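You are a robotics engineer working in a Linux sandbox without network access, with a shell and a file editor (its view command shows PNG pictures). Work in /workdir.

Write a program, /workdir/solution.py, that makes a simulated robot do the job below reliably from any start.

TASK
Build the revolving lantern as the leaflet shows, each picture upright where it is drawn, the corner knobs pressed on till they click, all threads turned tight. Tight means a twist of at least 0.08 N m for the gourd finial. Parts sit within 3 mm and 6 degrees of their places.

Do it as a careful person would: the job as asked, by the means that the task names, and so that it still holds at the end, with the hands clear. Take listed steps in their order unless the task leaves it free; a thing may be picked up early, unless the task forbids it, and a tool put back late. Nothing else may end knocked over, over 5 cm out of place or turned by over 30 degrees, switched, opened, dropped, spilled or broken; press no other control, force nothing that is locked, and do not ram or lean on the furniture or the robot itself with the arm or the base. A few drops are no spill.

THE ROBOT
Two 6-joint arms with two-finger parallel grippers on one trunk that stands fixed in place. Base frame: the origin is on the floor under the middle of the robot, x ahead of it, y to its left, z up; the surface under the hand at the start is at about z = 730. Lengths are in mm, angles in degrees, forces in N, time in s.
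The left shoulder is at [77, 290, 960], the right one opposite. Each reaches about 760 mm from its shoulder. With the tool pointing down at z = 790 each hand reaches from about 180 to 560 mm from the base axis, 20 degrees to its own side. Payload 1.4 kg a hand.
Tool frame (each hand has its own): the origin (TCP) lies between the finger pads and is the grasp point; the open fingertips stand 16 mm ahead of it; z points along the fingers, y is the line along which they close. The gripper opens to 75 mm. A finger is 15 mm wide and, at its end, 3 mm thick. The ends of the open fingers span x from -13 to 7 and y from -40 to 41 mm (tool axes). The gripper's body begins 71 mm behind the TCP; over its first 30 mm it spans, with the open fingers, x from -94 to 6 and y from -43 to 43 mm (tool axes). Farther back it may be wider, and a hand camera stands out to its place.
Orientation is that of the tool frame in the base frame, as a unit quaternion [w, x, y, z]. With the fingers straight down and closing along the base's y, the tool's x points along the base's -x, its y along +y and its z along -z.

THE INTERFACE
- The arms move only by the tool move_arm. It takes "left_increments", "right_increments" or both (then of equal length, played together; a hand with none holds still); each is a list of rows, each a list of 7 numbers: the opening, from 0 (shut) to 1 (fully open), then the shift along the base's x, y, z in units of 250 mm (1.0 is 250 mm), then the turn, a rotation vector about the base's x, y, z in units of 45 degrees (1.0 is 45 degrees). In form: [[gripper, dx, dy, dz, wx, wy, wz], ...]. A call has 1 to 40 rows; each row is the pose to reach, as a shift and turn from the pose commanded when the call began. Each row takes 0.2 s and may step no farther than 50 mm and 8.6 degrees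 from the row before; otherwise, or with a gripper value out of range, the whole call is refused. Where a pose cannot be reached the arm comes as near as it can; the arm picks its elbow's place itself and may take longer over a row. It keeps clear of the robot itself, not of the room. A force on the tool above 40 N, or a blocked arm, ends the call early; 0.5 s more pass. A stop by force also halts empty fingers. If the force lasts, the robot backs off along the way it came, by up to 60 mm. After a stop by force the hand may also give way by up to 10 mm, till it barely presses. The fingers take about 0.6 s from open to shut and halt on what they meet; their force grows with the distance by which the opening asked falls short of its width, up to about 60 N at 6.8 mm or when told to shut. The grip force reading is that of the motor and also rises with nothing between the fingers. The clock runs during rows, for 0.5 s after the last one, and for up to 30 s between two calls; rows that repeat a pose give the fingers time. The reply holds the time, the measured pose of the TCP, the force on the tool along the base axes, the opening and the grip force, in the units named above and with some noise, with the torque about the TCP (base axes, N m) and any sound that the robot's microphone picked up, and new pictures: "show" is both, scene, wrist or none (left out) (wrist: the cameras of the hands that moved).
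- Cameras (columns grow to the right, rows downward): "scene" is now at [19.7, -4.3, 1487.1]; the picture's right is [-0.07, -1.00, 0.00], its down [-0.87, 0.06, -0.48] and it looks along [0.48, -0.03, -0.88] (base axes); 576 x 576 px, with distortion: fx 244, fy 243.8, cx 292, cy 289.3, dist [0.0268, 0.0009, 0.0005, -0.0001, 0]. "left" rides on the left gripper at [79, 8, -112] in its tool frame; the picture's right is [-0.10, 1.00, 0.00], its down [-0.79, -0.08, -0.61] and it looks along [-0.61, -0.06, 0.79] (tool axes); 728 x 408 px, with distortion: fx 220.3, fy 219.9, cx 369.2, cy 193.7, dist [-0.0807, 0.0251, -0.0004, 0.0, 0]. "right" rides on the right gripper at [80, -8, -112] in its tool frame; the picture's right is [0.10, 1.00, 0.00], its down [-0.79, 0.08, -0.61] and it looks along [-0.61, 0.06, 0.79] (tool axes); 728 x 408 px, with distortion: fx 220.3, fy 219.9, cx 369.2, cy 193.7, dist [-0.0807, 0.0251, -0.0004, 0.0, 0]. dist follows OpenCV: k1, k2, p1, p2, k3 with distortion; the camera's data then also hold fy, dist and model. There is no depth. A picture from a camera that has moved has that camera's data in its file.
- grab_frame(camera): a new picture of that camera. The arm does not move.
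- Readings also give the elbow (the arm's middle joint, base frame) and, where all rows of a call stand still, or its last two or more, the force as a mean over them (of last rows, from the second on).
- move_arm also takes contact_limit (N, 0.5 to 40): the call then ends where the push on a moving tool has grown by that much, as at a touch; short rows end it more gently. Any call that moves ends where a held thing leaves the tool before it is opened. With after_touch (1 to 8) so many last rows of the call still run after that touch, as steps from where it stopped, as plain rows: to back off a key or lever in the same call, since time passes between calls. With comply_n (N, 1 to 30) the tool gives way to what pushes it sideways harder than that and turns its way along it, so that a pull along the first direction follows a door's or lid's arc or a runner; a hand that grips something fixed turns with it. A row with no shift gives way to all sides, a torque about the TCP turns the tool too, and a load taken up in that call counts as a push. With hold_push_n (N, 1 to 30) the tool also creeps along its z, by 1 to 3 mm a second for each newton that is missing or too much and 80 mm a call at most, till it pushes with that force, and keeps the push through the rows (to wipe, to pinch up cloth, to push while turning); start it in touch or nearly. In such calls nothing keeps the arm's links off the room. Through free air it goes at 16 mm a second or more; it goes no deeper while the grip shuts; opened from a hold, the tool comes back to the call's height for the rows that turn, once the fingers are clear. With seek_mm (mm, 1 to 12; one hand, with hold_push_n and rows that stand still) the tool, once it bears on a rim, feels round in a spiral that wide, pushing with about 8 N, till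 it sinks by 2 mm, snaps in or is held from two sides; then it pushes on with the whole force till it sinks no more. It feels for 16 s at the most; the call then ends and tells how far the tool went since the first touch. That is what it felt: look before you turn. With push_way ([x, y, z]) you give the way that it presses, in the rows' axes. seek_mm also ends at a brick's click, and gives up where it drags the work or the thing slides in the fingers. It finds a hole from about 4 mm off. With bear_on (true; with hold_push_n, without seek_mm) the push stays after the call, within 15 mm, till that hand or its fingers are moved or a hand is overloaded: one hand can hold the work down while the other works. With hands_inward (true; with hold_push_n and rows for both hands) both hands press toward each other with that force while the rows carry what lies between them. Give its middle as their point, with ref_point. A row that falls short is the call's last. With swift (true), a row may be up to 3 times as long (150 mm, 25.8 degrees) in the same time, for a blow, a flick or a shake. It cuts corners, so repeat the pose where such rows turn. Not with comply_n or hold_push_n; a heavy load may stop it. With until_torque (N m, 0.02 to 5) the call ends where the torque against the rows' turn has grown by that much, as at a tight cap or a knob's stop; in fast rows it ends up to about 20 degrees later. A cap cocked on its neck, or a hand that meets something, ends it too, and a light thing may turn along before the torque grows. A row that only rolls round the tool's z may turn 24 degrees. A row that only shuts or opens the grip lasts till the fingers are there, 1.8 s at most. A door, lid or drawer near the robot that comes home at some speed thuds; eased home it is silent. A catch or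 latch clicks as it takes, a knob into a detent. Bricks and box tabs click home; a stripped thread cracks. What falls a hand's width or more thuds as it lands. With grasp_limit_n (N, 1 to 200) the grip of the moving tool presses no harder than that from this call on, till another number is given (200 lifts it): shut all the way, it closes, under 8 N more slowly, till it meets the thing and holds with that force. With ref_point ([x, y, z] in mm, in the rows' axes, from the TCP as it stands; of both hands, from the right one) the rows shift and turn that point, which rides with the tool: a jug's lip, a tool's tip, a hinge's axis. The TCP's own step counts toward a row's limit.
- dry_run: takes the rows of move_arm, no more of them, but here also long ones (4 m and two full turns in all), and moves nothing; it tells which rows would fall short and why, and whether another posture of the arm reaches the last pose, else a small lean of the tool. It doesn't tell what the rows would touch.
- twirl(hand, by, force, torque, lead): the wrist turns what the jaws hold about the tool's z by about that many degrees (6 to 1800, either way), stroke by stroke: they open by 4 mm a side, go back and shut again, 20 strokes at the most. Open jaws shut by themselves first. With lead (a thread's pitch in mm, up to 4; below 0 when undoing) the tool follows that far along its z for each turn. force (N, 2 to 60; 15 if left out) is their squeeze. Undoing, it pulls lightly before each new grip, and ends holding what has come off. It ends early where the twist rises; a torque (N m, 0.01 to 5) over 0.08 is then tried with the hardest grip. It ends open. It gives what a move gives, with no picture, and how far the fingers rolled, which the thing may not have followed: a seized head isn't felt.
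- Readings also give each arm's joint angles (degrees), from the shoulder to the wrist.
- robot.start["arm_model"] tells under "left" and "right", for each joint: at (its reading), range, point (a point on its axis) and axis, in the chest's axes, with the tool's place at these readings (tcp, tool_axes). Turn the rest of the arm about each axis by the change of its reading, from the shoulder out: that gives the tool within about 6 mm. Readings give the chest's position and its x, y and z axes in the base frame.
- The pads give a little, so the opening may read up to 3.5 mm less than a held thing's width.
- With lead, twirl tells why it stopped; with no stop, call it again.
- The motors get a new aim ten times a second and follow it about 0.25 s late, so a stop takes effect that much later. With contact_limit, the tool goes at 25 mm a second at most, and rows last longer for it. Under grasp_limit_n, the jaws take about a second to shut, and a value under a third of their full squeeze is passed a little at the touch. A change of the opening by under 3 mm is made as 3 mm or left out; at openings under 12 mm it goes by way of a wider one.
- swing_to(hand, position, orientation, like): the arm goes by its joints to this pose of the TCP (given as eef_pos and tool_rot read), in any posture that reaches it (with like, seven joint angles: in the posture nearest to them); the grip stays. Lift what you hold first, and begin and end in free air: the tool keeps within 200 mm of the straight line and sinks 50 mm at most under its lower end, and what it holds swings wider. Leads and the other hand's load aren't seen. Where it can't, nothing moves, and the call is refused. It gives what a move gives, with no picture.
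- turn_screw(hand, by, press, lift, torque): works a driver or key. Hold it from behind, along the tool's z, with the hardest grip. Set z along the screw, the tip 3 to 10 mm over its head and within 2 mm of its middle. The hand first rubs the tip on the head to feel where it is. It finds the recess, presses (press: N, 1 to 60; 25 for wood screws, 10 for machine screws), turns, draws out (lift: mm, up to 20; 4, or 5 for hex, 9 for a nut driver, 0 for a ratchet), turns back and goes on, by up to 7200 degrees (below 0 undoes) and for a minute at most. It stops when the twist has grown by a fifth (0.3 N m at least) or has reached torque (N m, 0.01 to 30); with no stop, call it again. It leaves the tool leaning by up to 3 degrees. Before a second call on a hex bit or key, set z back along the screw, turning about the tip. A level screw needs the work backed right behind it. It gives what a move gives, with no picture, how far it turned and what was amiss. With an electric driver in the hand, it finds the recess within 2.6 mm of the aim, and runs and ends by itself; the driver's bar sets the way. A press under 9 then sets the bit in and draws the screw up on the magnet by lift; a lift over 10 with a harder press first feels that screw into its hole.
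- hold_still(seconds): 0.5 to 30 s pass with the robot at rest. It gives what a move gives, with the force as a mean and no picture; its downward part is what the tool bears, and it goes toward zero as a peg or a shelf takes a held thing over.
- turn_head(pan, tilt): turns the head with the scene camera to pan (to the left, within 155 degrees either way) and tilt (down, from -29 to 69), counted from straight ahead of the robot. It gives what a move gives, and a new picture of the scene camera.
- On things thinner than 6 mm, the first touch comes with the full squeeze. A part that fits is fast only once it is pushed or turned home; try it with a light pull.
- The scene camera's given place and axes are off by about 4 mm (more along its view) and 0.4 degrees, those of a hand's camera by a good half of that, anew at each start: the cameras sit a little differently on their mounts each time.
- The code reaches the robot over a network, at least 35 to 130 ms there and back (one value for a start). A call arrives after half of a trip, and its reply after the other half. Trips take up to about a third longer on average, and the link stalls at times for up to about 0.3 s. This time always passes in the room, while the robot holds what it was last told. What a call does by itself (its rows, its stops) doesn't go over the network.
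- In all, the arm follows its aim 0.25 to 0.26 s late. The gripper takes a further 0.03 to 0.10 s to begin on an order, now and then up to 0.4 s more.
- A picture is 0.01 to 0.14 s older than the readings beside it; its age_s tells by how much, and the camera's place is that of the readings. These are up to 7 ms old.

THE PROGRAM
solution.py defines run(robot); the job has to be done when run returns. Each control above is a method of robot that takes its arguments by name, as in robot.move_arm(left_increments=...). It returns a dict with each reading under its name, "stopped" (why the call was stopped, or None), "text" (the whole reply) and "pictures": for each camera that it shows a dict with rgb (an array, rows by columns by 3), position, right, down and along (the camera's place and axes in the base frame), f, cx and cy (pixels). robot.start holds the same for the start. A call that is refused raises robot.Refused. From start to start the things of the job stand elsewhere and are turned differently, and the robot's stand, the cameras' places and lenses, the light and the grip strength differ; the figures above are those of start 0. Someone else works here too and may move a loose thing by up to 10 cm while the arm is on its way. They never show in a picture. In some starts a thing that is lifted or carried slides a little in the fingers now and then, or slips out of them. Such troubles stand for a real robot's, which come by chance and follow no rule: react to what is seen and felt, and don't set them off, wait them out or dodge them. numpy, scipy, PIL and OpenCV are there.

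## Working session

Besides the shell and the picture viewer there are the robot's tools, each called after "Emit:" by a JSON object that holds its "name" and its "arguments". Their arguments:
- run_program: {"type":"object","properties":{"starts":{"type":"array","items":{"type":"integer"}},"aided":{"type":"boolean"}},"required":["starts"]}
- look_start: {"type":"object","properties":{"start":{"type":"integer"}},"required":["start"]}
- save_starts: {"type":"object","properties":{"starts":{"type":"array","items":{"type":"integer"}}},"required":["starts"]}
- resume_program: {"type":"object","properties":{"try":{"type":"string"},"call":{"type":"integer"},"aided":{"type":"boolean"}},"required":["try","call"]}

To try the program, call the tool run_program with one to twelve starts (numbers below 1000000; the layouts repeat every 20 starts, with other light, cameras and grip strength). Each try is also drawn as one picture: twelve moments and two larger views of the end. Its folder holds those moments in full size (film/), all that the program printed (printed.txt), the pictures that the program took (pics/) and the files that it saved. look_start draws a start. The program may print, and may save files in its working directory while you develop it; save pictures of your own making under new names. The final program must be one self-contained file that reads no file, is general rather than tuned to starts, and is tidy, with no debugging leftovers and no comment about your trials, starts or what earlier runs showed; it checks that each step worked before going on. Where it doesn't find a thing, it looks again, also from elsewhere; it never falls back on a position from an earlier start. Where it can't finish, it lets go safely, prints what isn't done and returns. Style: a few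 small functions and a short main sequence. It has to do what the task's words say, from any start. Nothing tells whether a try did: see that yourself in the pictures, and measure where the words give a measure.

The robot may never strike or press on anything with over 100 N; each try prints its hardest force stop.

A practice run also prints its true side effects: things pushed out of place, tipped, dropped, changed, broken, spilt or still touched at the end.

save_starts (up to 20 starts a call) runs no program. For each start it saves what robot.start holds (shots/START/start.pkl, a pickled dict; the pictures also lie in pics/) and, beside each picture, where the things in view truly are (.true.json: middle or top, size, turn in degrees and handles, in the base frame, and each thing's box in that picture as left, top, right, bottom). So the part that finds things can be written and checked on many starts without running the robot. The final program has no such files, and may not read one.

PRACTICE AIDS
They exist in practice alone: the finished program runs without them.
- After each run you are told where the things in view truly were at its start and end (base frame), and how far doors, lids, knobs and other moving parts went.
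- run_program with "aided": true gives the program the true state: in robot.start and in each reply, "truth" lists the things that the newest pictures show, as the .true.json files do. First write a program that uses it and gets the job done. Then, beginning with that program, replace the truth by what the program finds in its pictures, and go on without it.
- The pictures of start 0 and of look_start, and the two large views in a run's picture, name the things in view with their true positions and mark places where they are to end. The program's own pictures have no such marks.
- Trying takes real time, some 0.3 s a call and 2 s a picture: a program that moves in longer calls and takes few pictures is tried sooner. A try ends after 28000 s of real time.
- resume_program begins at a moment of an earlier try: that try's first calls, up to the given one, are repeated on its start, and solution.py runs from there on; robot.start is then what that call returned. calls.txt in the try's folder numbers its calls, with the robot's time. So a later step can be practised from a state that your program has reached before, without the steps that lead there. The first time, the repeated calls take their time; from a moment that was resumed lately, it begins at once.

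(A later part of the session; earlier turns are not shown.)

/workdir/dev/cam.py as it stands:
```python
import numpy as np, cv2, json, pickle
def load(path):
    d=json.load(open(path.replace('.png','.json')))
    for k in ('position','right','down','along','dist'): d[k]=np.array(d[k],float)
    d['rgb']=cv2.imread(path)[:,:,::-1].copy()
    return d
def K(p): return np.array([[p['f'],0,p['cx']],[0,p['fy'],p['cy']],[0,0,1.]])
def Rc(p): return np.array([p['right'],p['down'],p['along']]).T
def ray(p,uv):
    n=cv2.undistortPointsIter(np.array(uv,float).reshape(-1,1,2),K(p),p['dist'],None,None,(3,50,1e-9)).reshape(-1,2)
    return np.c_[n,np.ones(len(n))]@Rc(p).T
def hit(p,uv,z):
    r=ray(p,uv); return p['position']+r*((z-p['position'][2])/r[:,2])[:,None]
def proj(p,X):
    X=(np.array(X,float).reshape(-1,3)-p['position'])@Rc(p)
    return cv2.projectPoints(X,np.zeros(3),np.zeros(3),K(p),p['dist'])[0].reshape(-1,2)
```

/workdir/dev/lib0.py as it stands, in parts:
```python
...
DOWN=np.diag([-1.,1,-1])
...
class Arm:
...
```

Emit:
{"name": "run_program", "arguments": {"starts": [0]}}

```text
start 0: the program ran to its end; ended at 59 s after 35 calls; force stops 0; side effects: none; picture: runs/004_start0/film.png
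truly, at the start (base frame, mm): lantern base middle [406.0, -85.0, 742.0], turned 6.0 degrees; bamboo post middle [246.0, 216.0, 816.0], turned -91.0 degrees; bamboo post middle [316.0, 215.0, 816.0], turned -91.0 degrees; bamboo post middle [386.0, 214.0, 816.0], turned -91.0 degrees; bamboo post middle [456.0, 213.0, 816.0], turned -91.0 degrees; red star panel middle [321.0, 325.0, 798.0], turned -91.0 degrees; yellow carp panel middle [460.0, 323.0, 798.0], turned -91.0 degrees; blue moon panel middle [251.0, 326.0, 798.0], turned -91.0 degrees; green lotus panel middle [390.0, 324.0, 798.0], turned -91.0 degrees; tin candle middle [260.0, -290.0, 749.0], turned -90.0 degrees; tin candle middle [260.0, -365.0, 749.0], turned -90.0 degrees; lantern spindle middle [260.0, -430.0, 797.0], turned -90.0 degrees; paper shadow drum middle [470.0, -300.0, 768.0], turned -90.0 degrees; foil vane wheel middle [357.0, -300.0, 744.0], turned -90.0 degrees; lantern roof middle [433.0, -445.0, 751.0], turned -90.0 degrees; corner knob middle [245.0, 158.0, 747.0], turned -91.0 degrees
truly, at the end (base frame, mm): lantern base middle [406.0, -85.0, 742.0], turned 6.0 degrees; bamboo post middle [246.0, 216.0, 816.0], turned -91.0 degrees; bamboo post middle [316.0, 215.0, 816.0], turned -91.0 degrees; bamboo post middle [386.0, 214.0, 816.0], turned -91.0 degrees; bamboo post middle [456.0, 213.0, 816.0], turned -91.0 degrees; red star panel middle [321.0, 325.0, 798.0], turned -91.0 degrees; yellow carp panel middle [460.0, 323.0, 798.0], turned -91.0 degrees; blue moon panel middle [251.0, 326.0, 798.0], turned -91.0 degrees; green lotus panel middle [390.0, 324.0, 798.0], turned -91.0 degrees; tin candle middle [260.0, -290.0, 749.0], turned -90.0 degrees; tin candle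 middle [260.0, -365.0, 749.0], turned -90.0 degrees; lantern spindle middle [260.0, -430.0, 797.0], turned -90.0 degrees; paper shadow drum middle [470.0, -300.0, 768.0], turned -90.0 degrees; foil vane wheel middle [357.0, -300.0, 744.0], turned -90.0 degrees; lantern roof middle [433.0, -445.0, 751.0], turned -90.0 degrees; corner knob middle [245.0, 158.0, 747.0], turned -91.0 degrees
63.1, 66.9, 89.7, 0.4] None
right t 37.5 cmd [ 400. -300.  830.] err [-2.1  0.5 -6.2] [ 0.3  1.4 -0.5] F [5.9, -0.7, -0.5] T [0.02, 0.06, -0.08] w 75.0 0.1 q [-0.1, 33.2, 0.0, 98.4, 49.8, 89.7, 0.4] None
right t 39.0 cmd [ 370. -300.  790.] err [-3.3  0.6 -5.6] [ 0.3  1.5 -0.5] F [5.3, -0.7, -1.6] T [0.01, 0.06, -0.04] w 75.0 0.0 q [-0.1, 32.4, 0.0, 110.6, 38.5, 89.7, 0.4] None
right t 40.2 cmd [ 400. -300.  880.] err [  3.7   0.4 -10.8] [ 0.3 -0.3 -0.5] F [0.7, 1.4, -2.9] T [0.01, -0.08, -0.06] w 75.0 0.1 q [-0.1, 28.8, 0.0, 93.8, 57.0, 89.7, 0.4] None
right t 41.7 cmd [ 400. -445.  880.] err [0.1 1.2 2. ] [-0.3 -0.9 -1.5] F [-6.4, 1.3, -1.4] T [0.06, -0.06, -0.08] w 75.0 0.1 q [-20.7, 32.4, 0.0, 85.1, 61.6, 90.0, -19.2] None
right t 43.3 cmd [ 460. -445.  810.] err [-4.  -1.7  3.8] [0.1 0.2 0.3] F [-6.8, 2.8, -0.5] T [-0.01, 0.0, 0.09] w 75.0 0.0 q [-18.4, 50.4, 0.0, 70.4, 59.3, 90.0, -18.7] None
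right t 44.5 cmd [ 400. -445.  900.] err [ 8.2 -1.4 -1.2] [-0.5 -1.  -0.5] F [5.4, -1.1, 1.5] T [0.02, -0.08, -0.06] w 75.0 0.1 q [-20.5, 33.3, 0.0, 79.8, 65.8, 90.0, -20.0] None
right t 46.0 cmd [ 330. -450.  890.] err [ 0.2  0.9 -2.7] [ 0.5  1.  -0.5] F [4.7, -3.0, 0.8] T [0.0, 0.03, -0.07] w 75.0 0.0 q [-25.4, 20.7, 0.0, 101.6, 58.7, 90.1, -25.0] None
right t 47.4 cmd [ 330. -450.  830.] err [1.2 0.4 5.6] [-0.2 -0.3 -0.3] F [-0.4, 0.5, 0.9] T [0.01, 0.05, -0.05] w 75.0 0.0 q [-25.4, 24.2, 0.0, 109.1, 46.3, 90.1, -25.2] None
right t 48.7 cmd [ 330. -450.  920.] err [ 3.1 -0.6 -8.5] [-0.2 -0.1 -0.3] F [0.8, 0.5, -2.0] T [-0.05, -0.01, -0.06] w 75.0 0.0 q [-25.4, 18.8, 0.0, 98.3, 62.7, 90.1, -25.1] None
right t 50.1 cmd [ 330. -320.  920.] err [-0.4 -1.6 -3.2] [0.3 1.1 1.6] F [4.9, -0.3, 0.5] T [-0.08, 0.02, 0.07] w 75.0 0.0 q [-3.9, 11.9, 0.0, 106.1, 63.2, 89.8, -5.5] None
right t 51.9 cmd [ 290. -320.  800.] err [2.3 0.9 3.7] [ 0.2 -0.5  0.5] F [0.9, 0.8, 1.9] T [0.0, 0.06, 0.0] w 75.0 0.1 q [-4.0, 15.2, 0.0, 131.1, 33.3, 89.8, -4.4] None
right t 53.4 cmd [ 330. -320.  950.] err [ 8.  -1.1 -6.4] [ 0.1 -1.4  0.6] F [1.0, 0.2, -1.6] T [-0.02, -0.05, 0.09] w 75.0 0.0 q [-3.8, 10.2, 0.0, 101.5, 66.9, 89.8, -4.4] None
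right t 56.0 cmd [ 300. -380.  950.] err [ 0.3  5.4 -0.7] [1.3 1.3 2.6] F [3.5, 0.9, 1.0] T [0.08, 0.08, 0.03] w 75.0 0.0 q [-9.1, -13.1, 0.0, 123.5, 54.5, 114.2, 54.8] None
right t 58.8 cmd [ 350. -300. 1000.] err [-2.1 -3.7 -0.2] [-0.6 -0.5 -1.6] F [-6.5, -0.5, -4.1] T [-0.07, -0.09, -0.04] w 75.0 0.0 q [-0.5, 12.9, 0.0, 85.6, 81.0, 90.6, 1.1] None
```

```bash
cd /workdir/runs/004_start0/pics; ls *.png; grep UNREACH ../printed.txt; python3 -c "
import cv2,numpy as np,glob
f=sorted(glob.glob('*_left.png'))[1:]
t=[cv2.rotate(cv2.imread(n),cv2.ROTATE_180)[130:] for n in f]
cv2.imwrite('/tmp/a.png',np.vstack([np.hstack(t[i*2:i*2+2]) for i in range(4)]))
f=sorted(glob.glob('*_right.png'))[1:]
t=[cv2.rotate(cv2.imread(n),cv2.ROTATE_180)[130:] for n in f];t.append(t[0]*0)
cv2.imwrite('/tmp/b.png',np.vstack([np.hstack(t[i*2:i*2+2]) for i in range(5)]))
"
```

```text
000_left.png
000_right.png
000_scene.png
003_left.png
004_left.png
008_left.png
009_left.png
015_left.png
016_left.png
018_left.png
022_right.png
023_right.png
027_right.png
028_right.png
029_right.png
033_right.png
035_right.png
037_right.png
040_right.png
UNREACH [350, 170, 880] 16.14739246498221Traceback (most recent call last):
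  File "<string>", line 5, in <module>
    cv2.imwrite('/tmp/a.png',np.vstack([np.hstack(t[i*2:i*2+2]) for i in range(4)]))
                             ~~~~~~~~~^^^^^^^^^^^^^^^^^^^^^^^^^^^^^^^^^^^^^^^^^^^^^
    return _nx.concatenate(arrs, 0, dtype=dtype, casting=casting)
           ~~~~~~~~~~~~~~~^^^^^^^^^^^^^^^^^^^^^^^^^^^^^^^^^^^^^^^
ValueError: all the input array dimensions except for the concatenation axis must match exactly, but along dimension 1, the array at index 0 has size 1456 and the array at index 3 has size 728
```

View /tmp/a.png

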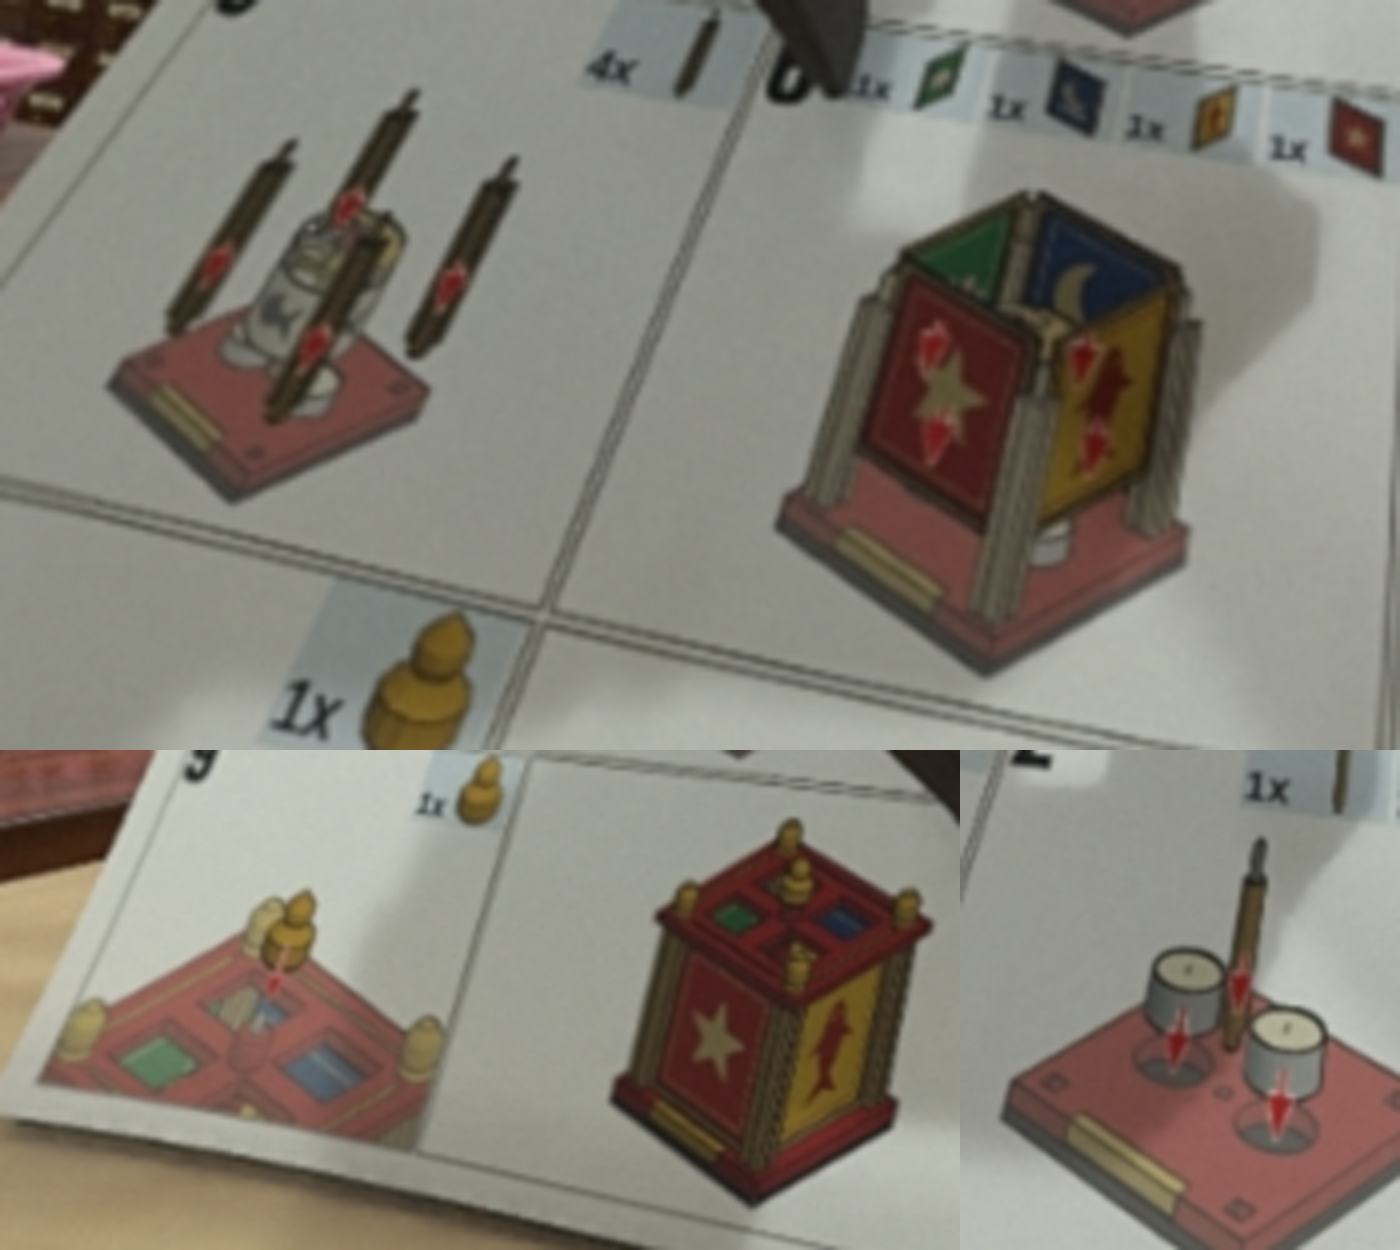

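View /tmp/b.png

```text
The path /tmp/b.png does not exist. Please provide a valid path.
```

```bash
cd /workdir/dev; cat > mont.py <<'E'
#!/usr/bin/env python3
"""mont.py out cols scale file[:x,y,w,h] ...   (hand pictures are turned by 180 deg; crops refer to the turned picture)"""
import sys,cv2,numpy as np,os
def mont(out,cols,sc,items):
    t=[]
    for it in items:
        f,_,c=it.partition(':');im=cv2.imread(f)
        if im is None: print('missing',f);continue
        if ('_left' in f or '_right' in f) and im.shape[:2]==(408,728): im=cv2.rotate(im,cv2.ROTATE_180)
        if c: x,y,w,h=map(int,c.split(','));im=im[y:y+h,x:x+w]
        im=cv2.resize(im,None,fx=sc,fy=sc,interpolation=cv2.INTER_CUBIC if sc>1 else cv2.INTER_AREA)
        cv2.putText(im,os.path.basename(f)[:-4],(2,12),0,.45,(0,255,255),1);t.append(im)
    H=max(i.shape[0] for i in t);W=max(i.shape[1] for i in t);rows=-(-len(t)//cols)
    o=np.zeros((H*rows,W*min(cols,len(t)),3),np.uint8)
    for k,i in enumerate(t): o[k//cols*H:k//cols*H+i.shape[0],k%cols*W:k%cols*W+i.shape[1]]=i
    cv2.imwrite(out,o)
if __name__=='__main__': mont(sys.argv[1],int(sys.argv[2]),float(sys.argv[3]),sys.argv[4:])
E
chmod +x mont.py; cd ../runs/004_start0/pics; /workdir/dev/mont.py /tmp/a.png 2 1 $(for n in 003 004 008 009 015 016 018; do echo ${n}_left.png:0,130,728,278; done);  /workdir/dev/mont.py /tmp/b.png 3 1 $(for n in 022 023 027 028 029 033 035 037 040; do echo ${n}_right.png:110,130,500,278; done)
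```

```text
(no output)
```

View /tmp/a.png

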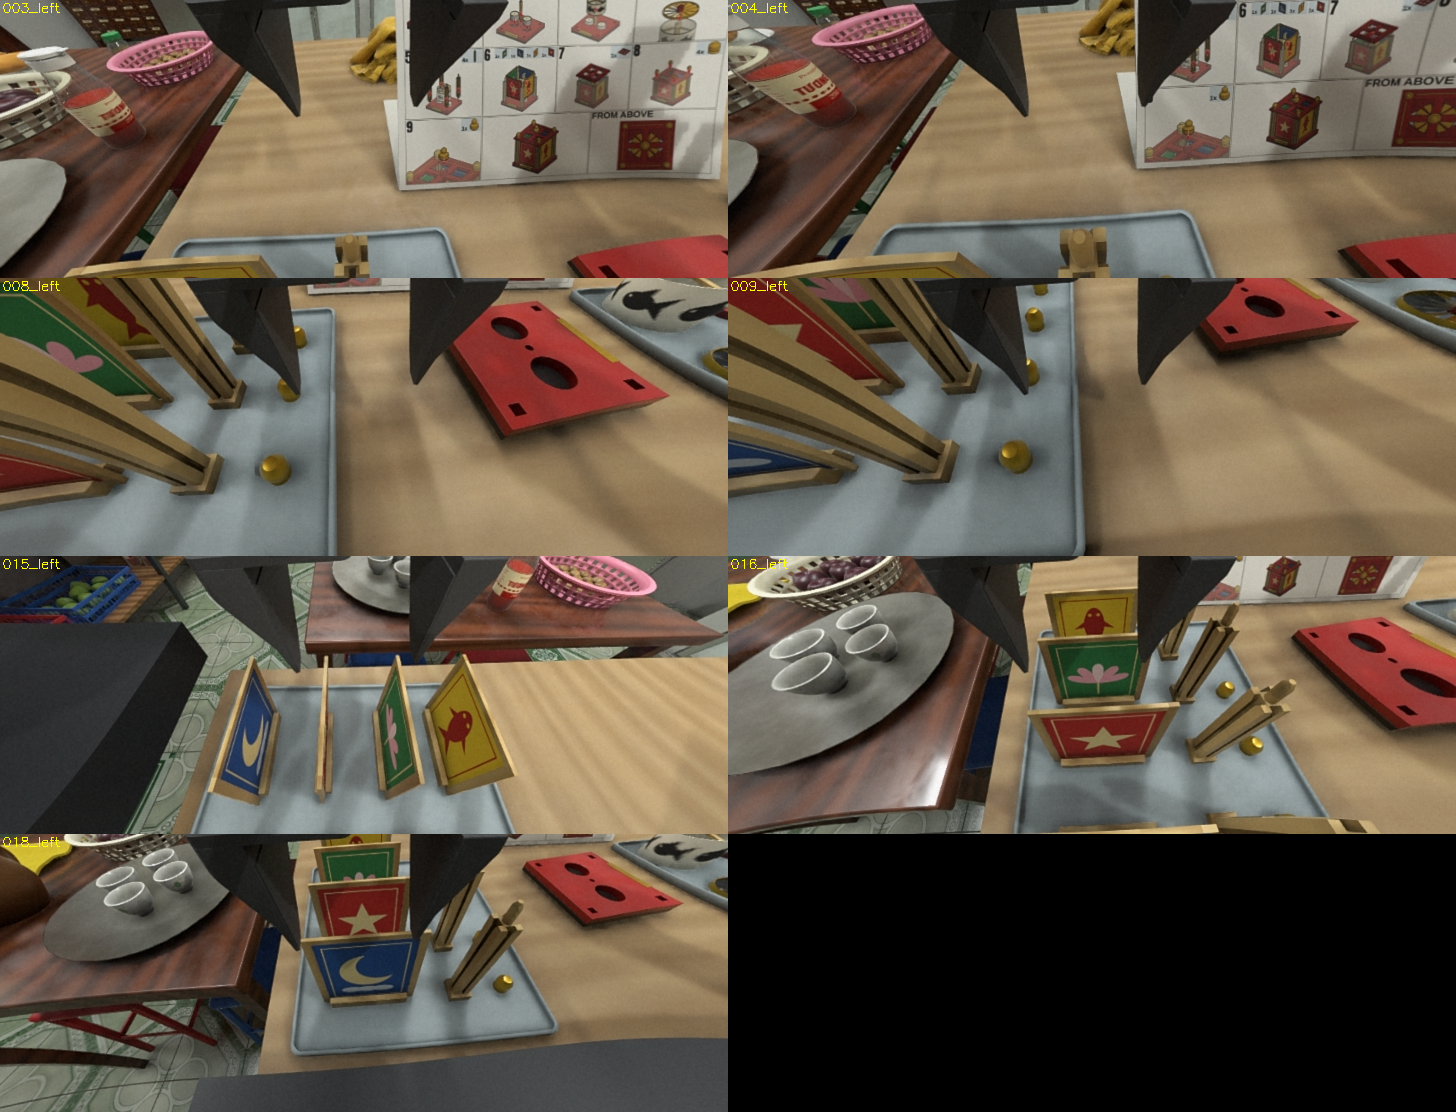

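View /tmp/b.png

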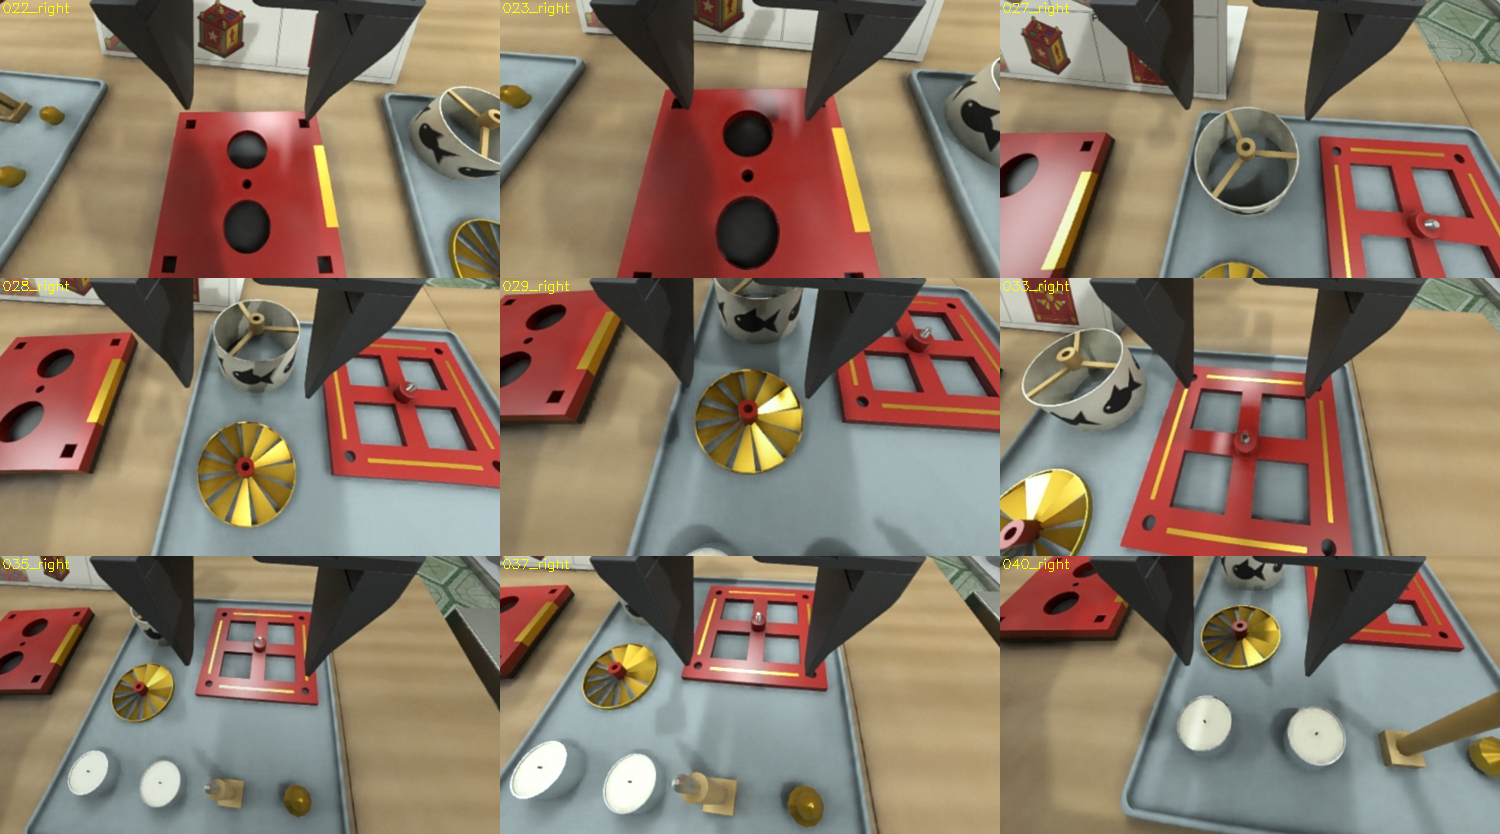

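```bash
cd /workdir/runs/004_start0/pics; /workdir/dev/mont.py /tmp/a.png 4 4 004_left.png:310,333,90,75 016_left.png:495,245,90,75 016_left.png:445,170,90,75 018_left.png:455,185,90,75 008_left.png:155,295,90,75 008_left.png:230,285,90,75 015_left.png:285,310,90,75 018_left.png:295,250,90,75 037_right.png:270,330,90,75 037_right.png:370,340,90,75 027_right.png:310,240,90,75 029_right.png:315,225,90,75 029_right.png:485,155,90,75 033_right.png:310,255,90,75 033_right.png:135,175,90,75 040_right.png:480,290,130,75 | cat; python3 -c "
import cv2
im=cv2.imread('/tmp/a.png');import numpy as np
cv2.imwrite('/tmp/a.png',np.hstack([im[:,i*520:i*520+360] for i in range(4)]))"
```

```text
(no output)
```

View /tmp/a.png

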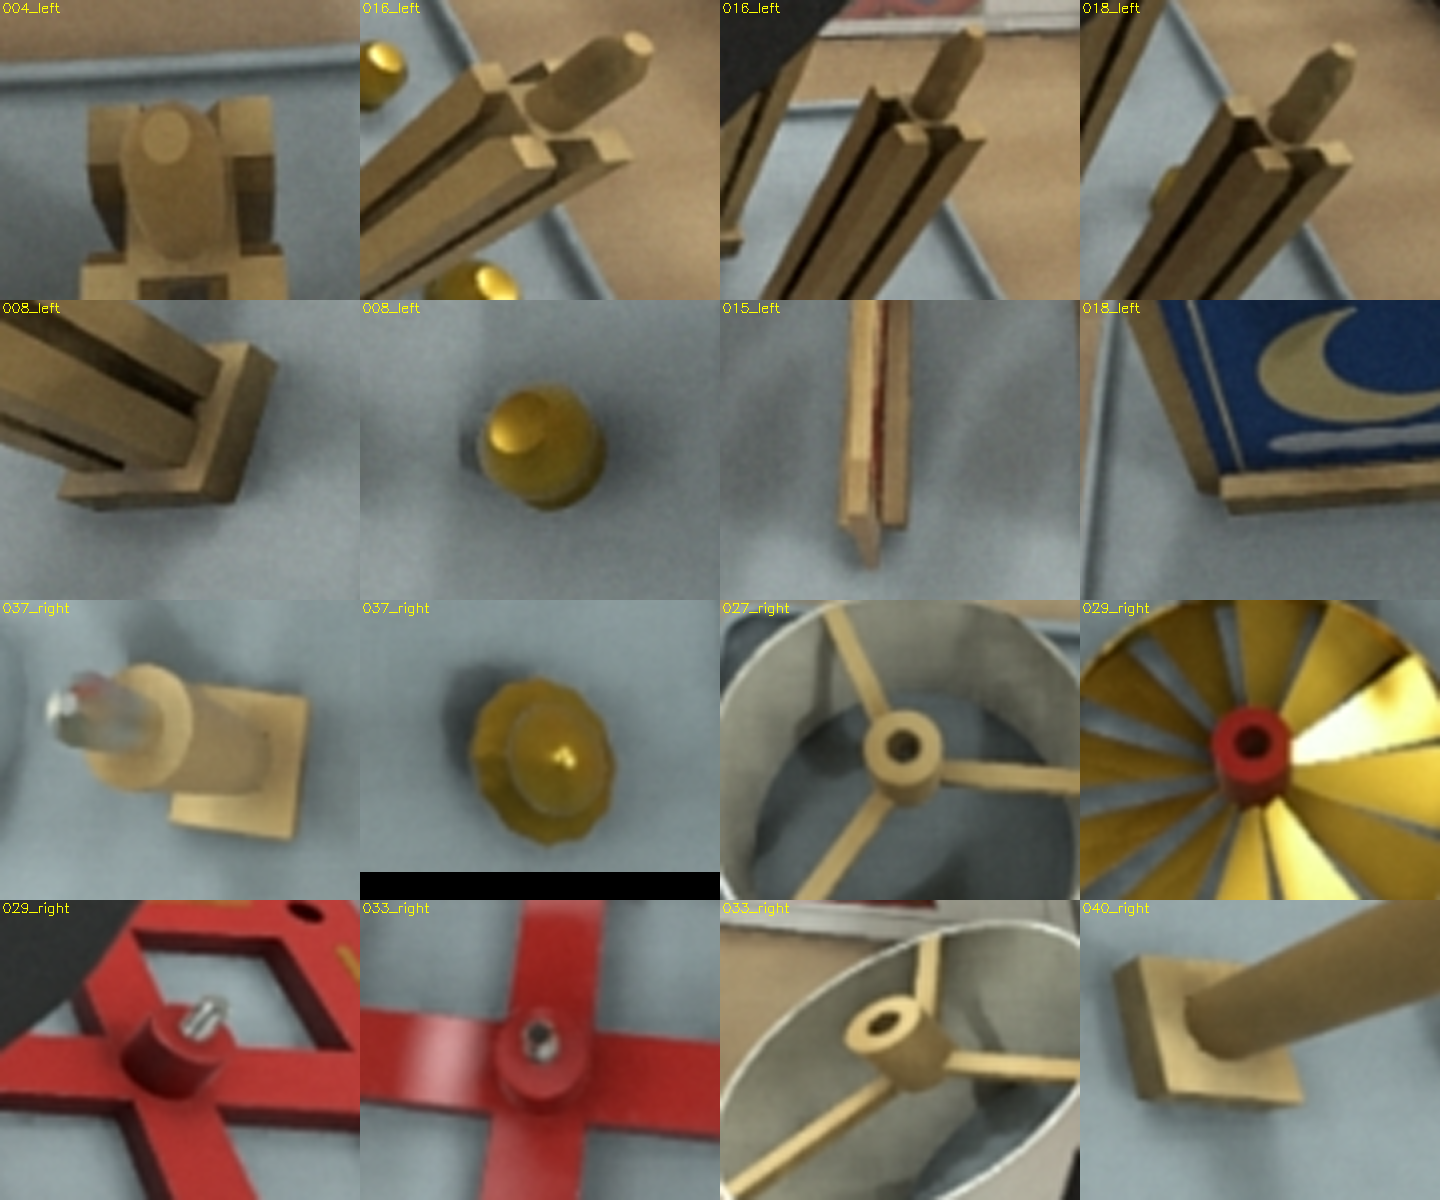

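```bash
cd /workdir/runs/004_start0/pics; /workdir/dev/mont.py /tmp/a.png 2 3 022_right.png:240,225,230,183 033_right.png:220,210,250,198
```

```text
(no output)
```

View /tmp/a.png

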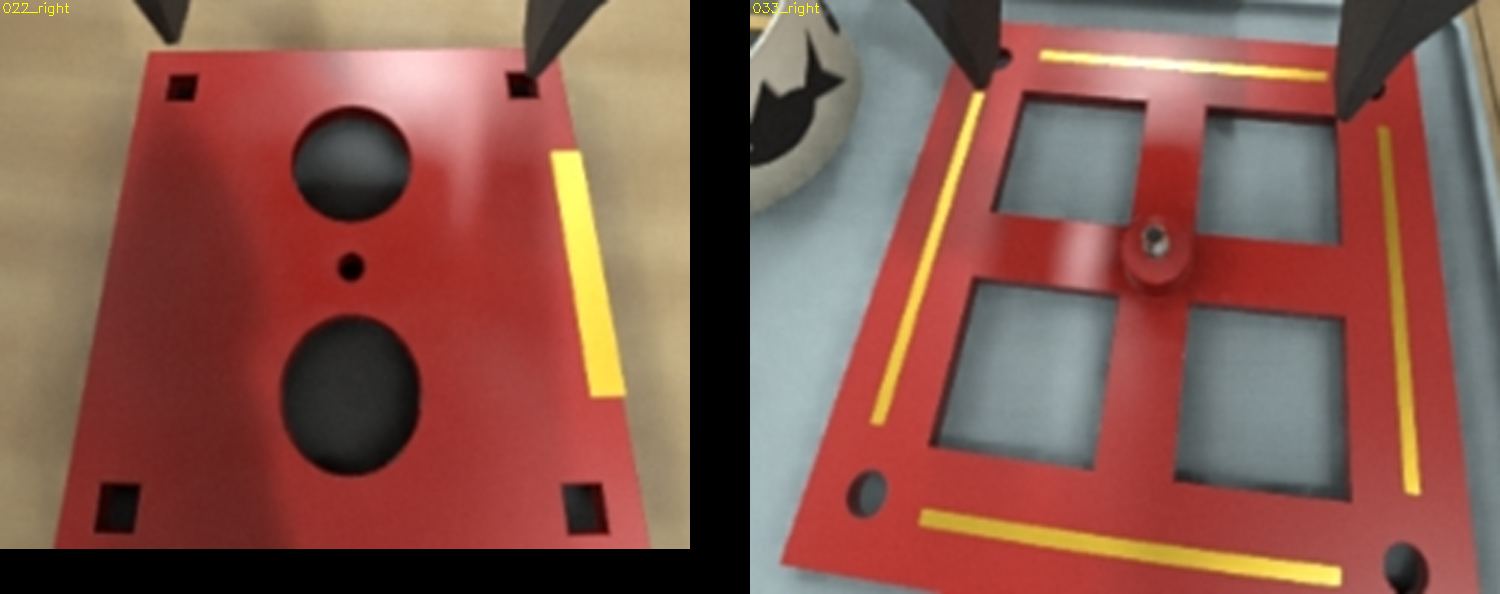

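```bash
cd /workdir/dev; cat > meas.py <<'E'
from cam import *
from scipy.optimize import least_squares
from scipy.spatial.transform import Rotation as Rot
from scipy.ndimage import map_coordinates, gaussian_filter1d
np.set_printoptions(precision=2,suppress=True,linewidth=200)
def unrot(uv,x0=0,y0=0,sc=1,ox=0,oy=0):
    uv=(np.array(uv,float)-[ox,oy]+.5)/sc-.5+[x0,y0]; return np.array([727,407])-uv
def pj(p,x,X): return cv2.projectPoints(np.array(X,float).reshape(-1,3),x[:3],x[3:6],K(p),p['dist'])[0].reshape(-1,2)
def seg(a,b,n):
    a,b=np.array(a,float),np.array(b,float);t=np.linspace(.12,.88,n)[:,None];return a+(b-a)*t,np.tile((b-a)/np.linalg.norm(b-a),(n,1))
def sq(cx,cy,h,z,n,s=1,hy=None):
    hy=hy or h
    c=[(cx+h,cy-hy,z),(cx+h,cy+hy,z),(cx-h,cy+hy,z),(cx-h,cy-hy,z)][::s]
    return [seg(c[i],c[(i+1)%4],n) for i in range(4)]
def circ(cx,cy,r,z,n,s=1):
    a=np.arange(n)*2*np.pi/n;return [(np.c_[cx+r*np.cos(a),cy+r*np.sin(a),a*0+z],s*np.c_[-np.sin(a),np.cos(a),a*0])]
def cat(l): return np.vstack([a for a,b in l]),np.vstack([b for a,b in l])
def fit(p,x,model,F,ws=(5,3,2,2)):
    for w in ws:
        P,T=model(x[6:]);u=pj(p,x,P);t=pj(p,x,P+T*.1)-u;t/=np.linalg.norm(t,axis=1)[:,None];n=np.c_[-t[:,1],t[:,0]]
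        s=np.arange(-w-1,w+1.01,.25);S=u[:,None]+n[:,None]*s[None,:,None]
        f=map_coordinates(F,[S[...,1],S[...,0]],order=1,cval=np.nan)
        g=-gaussian_filter1d(f,2.5,axis=1,order=1)[:,4:-4];ok=np.isfinite(g).all(1);g=np.nan_to_num(g)
        k=g.argmax(1).clip(1,g.shape[1]-2);i=np.arange(len(g));a,b,c=g[i,k-1],g[i,k],g[i,k+1]
        d=s[4:-4][k]+.25*np.clip((a-c)/(2*(a-2*b+c)-1e-9),-1,1);ok&=b>.25*np.median(b[ok])
        m=u+n*d[:,None]
        r=least_squares(lambda x:((pj(p,x,model(x[6:])[0])-m)*n).sum(1)[ok],x,loss='cauchy',f_scale=.3);x=r.x
    return x,np.median(np.abs(r.fun)),ok.sum()
def pnp(p,X,uv):
    _,r,t=cv2.solvePnP(np.array(X,float),uv,K(p),p['dist']);return np.r_[r.ravel(),t.ravel()]
def campose(x):
    R=Rot.from_rotvec(x[:3]).as_matrix();return -R.T@x[3:6],R.T
if __name__=='__main__':
    p=load('../runs/004_start0/pics/022_right.png');I=p['rgb'].astype(float);F=I[...,0]-I[...,1]
    x=pnp(p,[[60,60,0],[60,-60,0],[-60,-60,0],[-60,60,0]],unrot([[181,87],[522,85],[585,508],[117,507]],240,225,3))
    def base(g):
        l=sq(0,0,75,0,30)+circ(0,0,g[2],0,12,-1)+circ(g[3],0,g[4],0,30,-1)+circ(-g[3],0,g[4],0,30,-1)
        for a in(-1,1):
            for b in(-1,1): l+=sq(a*g[0],b*g[0],g[1],0,3,-1)
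        return cat(l)
    x,e,n=fit(p,np.r_[x,60,5,4,30,20],base,F);print(x[6:],e,n,campose(x)[0])
    g=np.mgrid[-80:80:.2,-80:80:.2];u=pj(p,x,np.c_[-g[0].ravel(),-g[1].ravel(),0*g[0].ravel()]).astype('f4').reshape(800,800,2)
    A=cv2.remap(p['rgb'],u[...,0],u[...,1],cv2.INTER_CUBIC)
    p=load('../runs/004_start0/pics/033_right.png');I=p['rgb'].astype(float);F=I[...,0]-I[...,2]
    x=pnp(p,[[60,60,0],[60,-60,0],[-60,-60,0],[-60,60,0]],unrot([[998,57],[1372,88],[1405,566],[866,493]],220,210,3,750))
    def roof(g):
        l=sq(0,0,75,0,30)
        for a in(-1,1):
            for b in(-1,1): l+=circ(a*g[0],b*g[0],g[1],0,12,-1)+sq(a*g[2],b*g[2],g[3],0,8,-1)
        return cat(l)
    x,e,n=fit(p,np.r_[x,60,5,28,19],roof,F);print(x[6:],e,n,campose(x)[0])
    u=pj(p,x,np.c_[-g[0].ravel(),-g[1].ravel(),0*g[0].ravel()]).astype('f4').reshape(800,800,2)
    B=cv2.remap(p['rgb'],u[...,0],u[...,1],cv2.INTER_CUBIC)
    cv2.imwrite('/tmp/a.png',cv2.resize(np.hstack([A,B])[:,:,::-1],None,fx=.6,fy=.6))
E
python3 meas.py
```

```text
[60.06  5.13  3.64 32.99 19.33] 0.13704294326100244 193 [-41.47  -4.98 212.58]
[59.99  4.56 28.91 19.83] 0.08669260994711138 251 [-51.1  -13.51 179.25]
```

View /tmp/a.png

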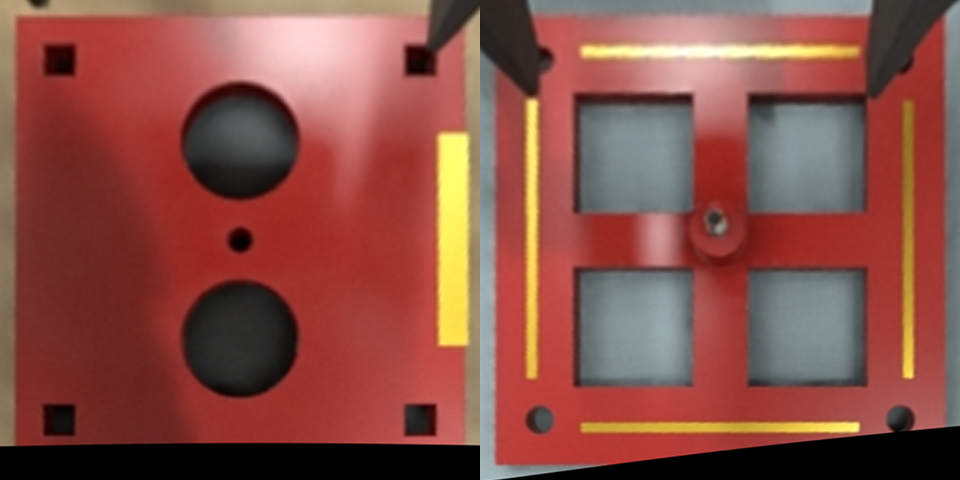

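```bash
cd /workdir/dev; cat kin.py lib0.py > ../solution.py; cat >> ../solution.py <<'E'
def run(robot):
    L=Arm(robot,'left');R=Arm(robot,'right')
    B=[t for t in robot.start['truth'] if t['name']=='lantern base'][0]['centre']
    log=[]
    def go(a,p,Rm,tag,**kw):
        r=a.go(p,Rm,**kw)
        log.append(dict(tag=tag,arm=a.n,p=a.p.copy(),R=a.R.copy(),r={k:v for k,v in r.items()}))
    L.go([300,450,1000])
    p=np.array([B[0]+10,B[1],880.])
    R.go([350,-200,980],DOWN)
    r=robot.swing_to(hand='right',position=list(p),orientation=[0,0,1,0]);print(r['text'])
    R.p=p;R.R=DOWN
    for ax in range(3):
        e=np.eye(3)[ax]
        for i,s in enumerate(list(range(2,22,2))+list(range(18,-22,-2))+list(range(-18,2,2))):
            go(R,p+e*s,DOWN,f'ax{ax}',**({'show':'wrist'} if i%3==0 else {}))
    for ax in range(3):
        e=np.eye(3)[ax]
        for i,s in enumerate([1,2,3,4,5,6,5,4,3,2,1,0,-1,-2,-3,-4,-5,-6,-5,-4,-3,-2,-1,0]):
            go(R,p,Rot.from_rotvec(e*s,degrees=True).as_matrix()@DOWN,f'rot{ax}',**({'show':'wrist'} if i%3==2 else {}))
    for i in range(3):
        r=robot.hold_still(seconds=2);print(r['right_eef_pos'],r['right_joint angles'])
    pickle.dump(log,open('log.pkl','wb'))
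E
```

```text
(no output)
```

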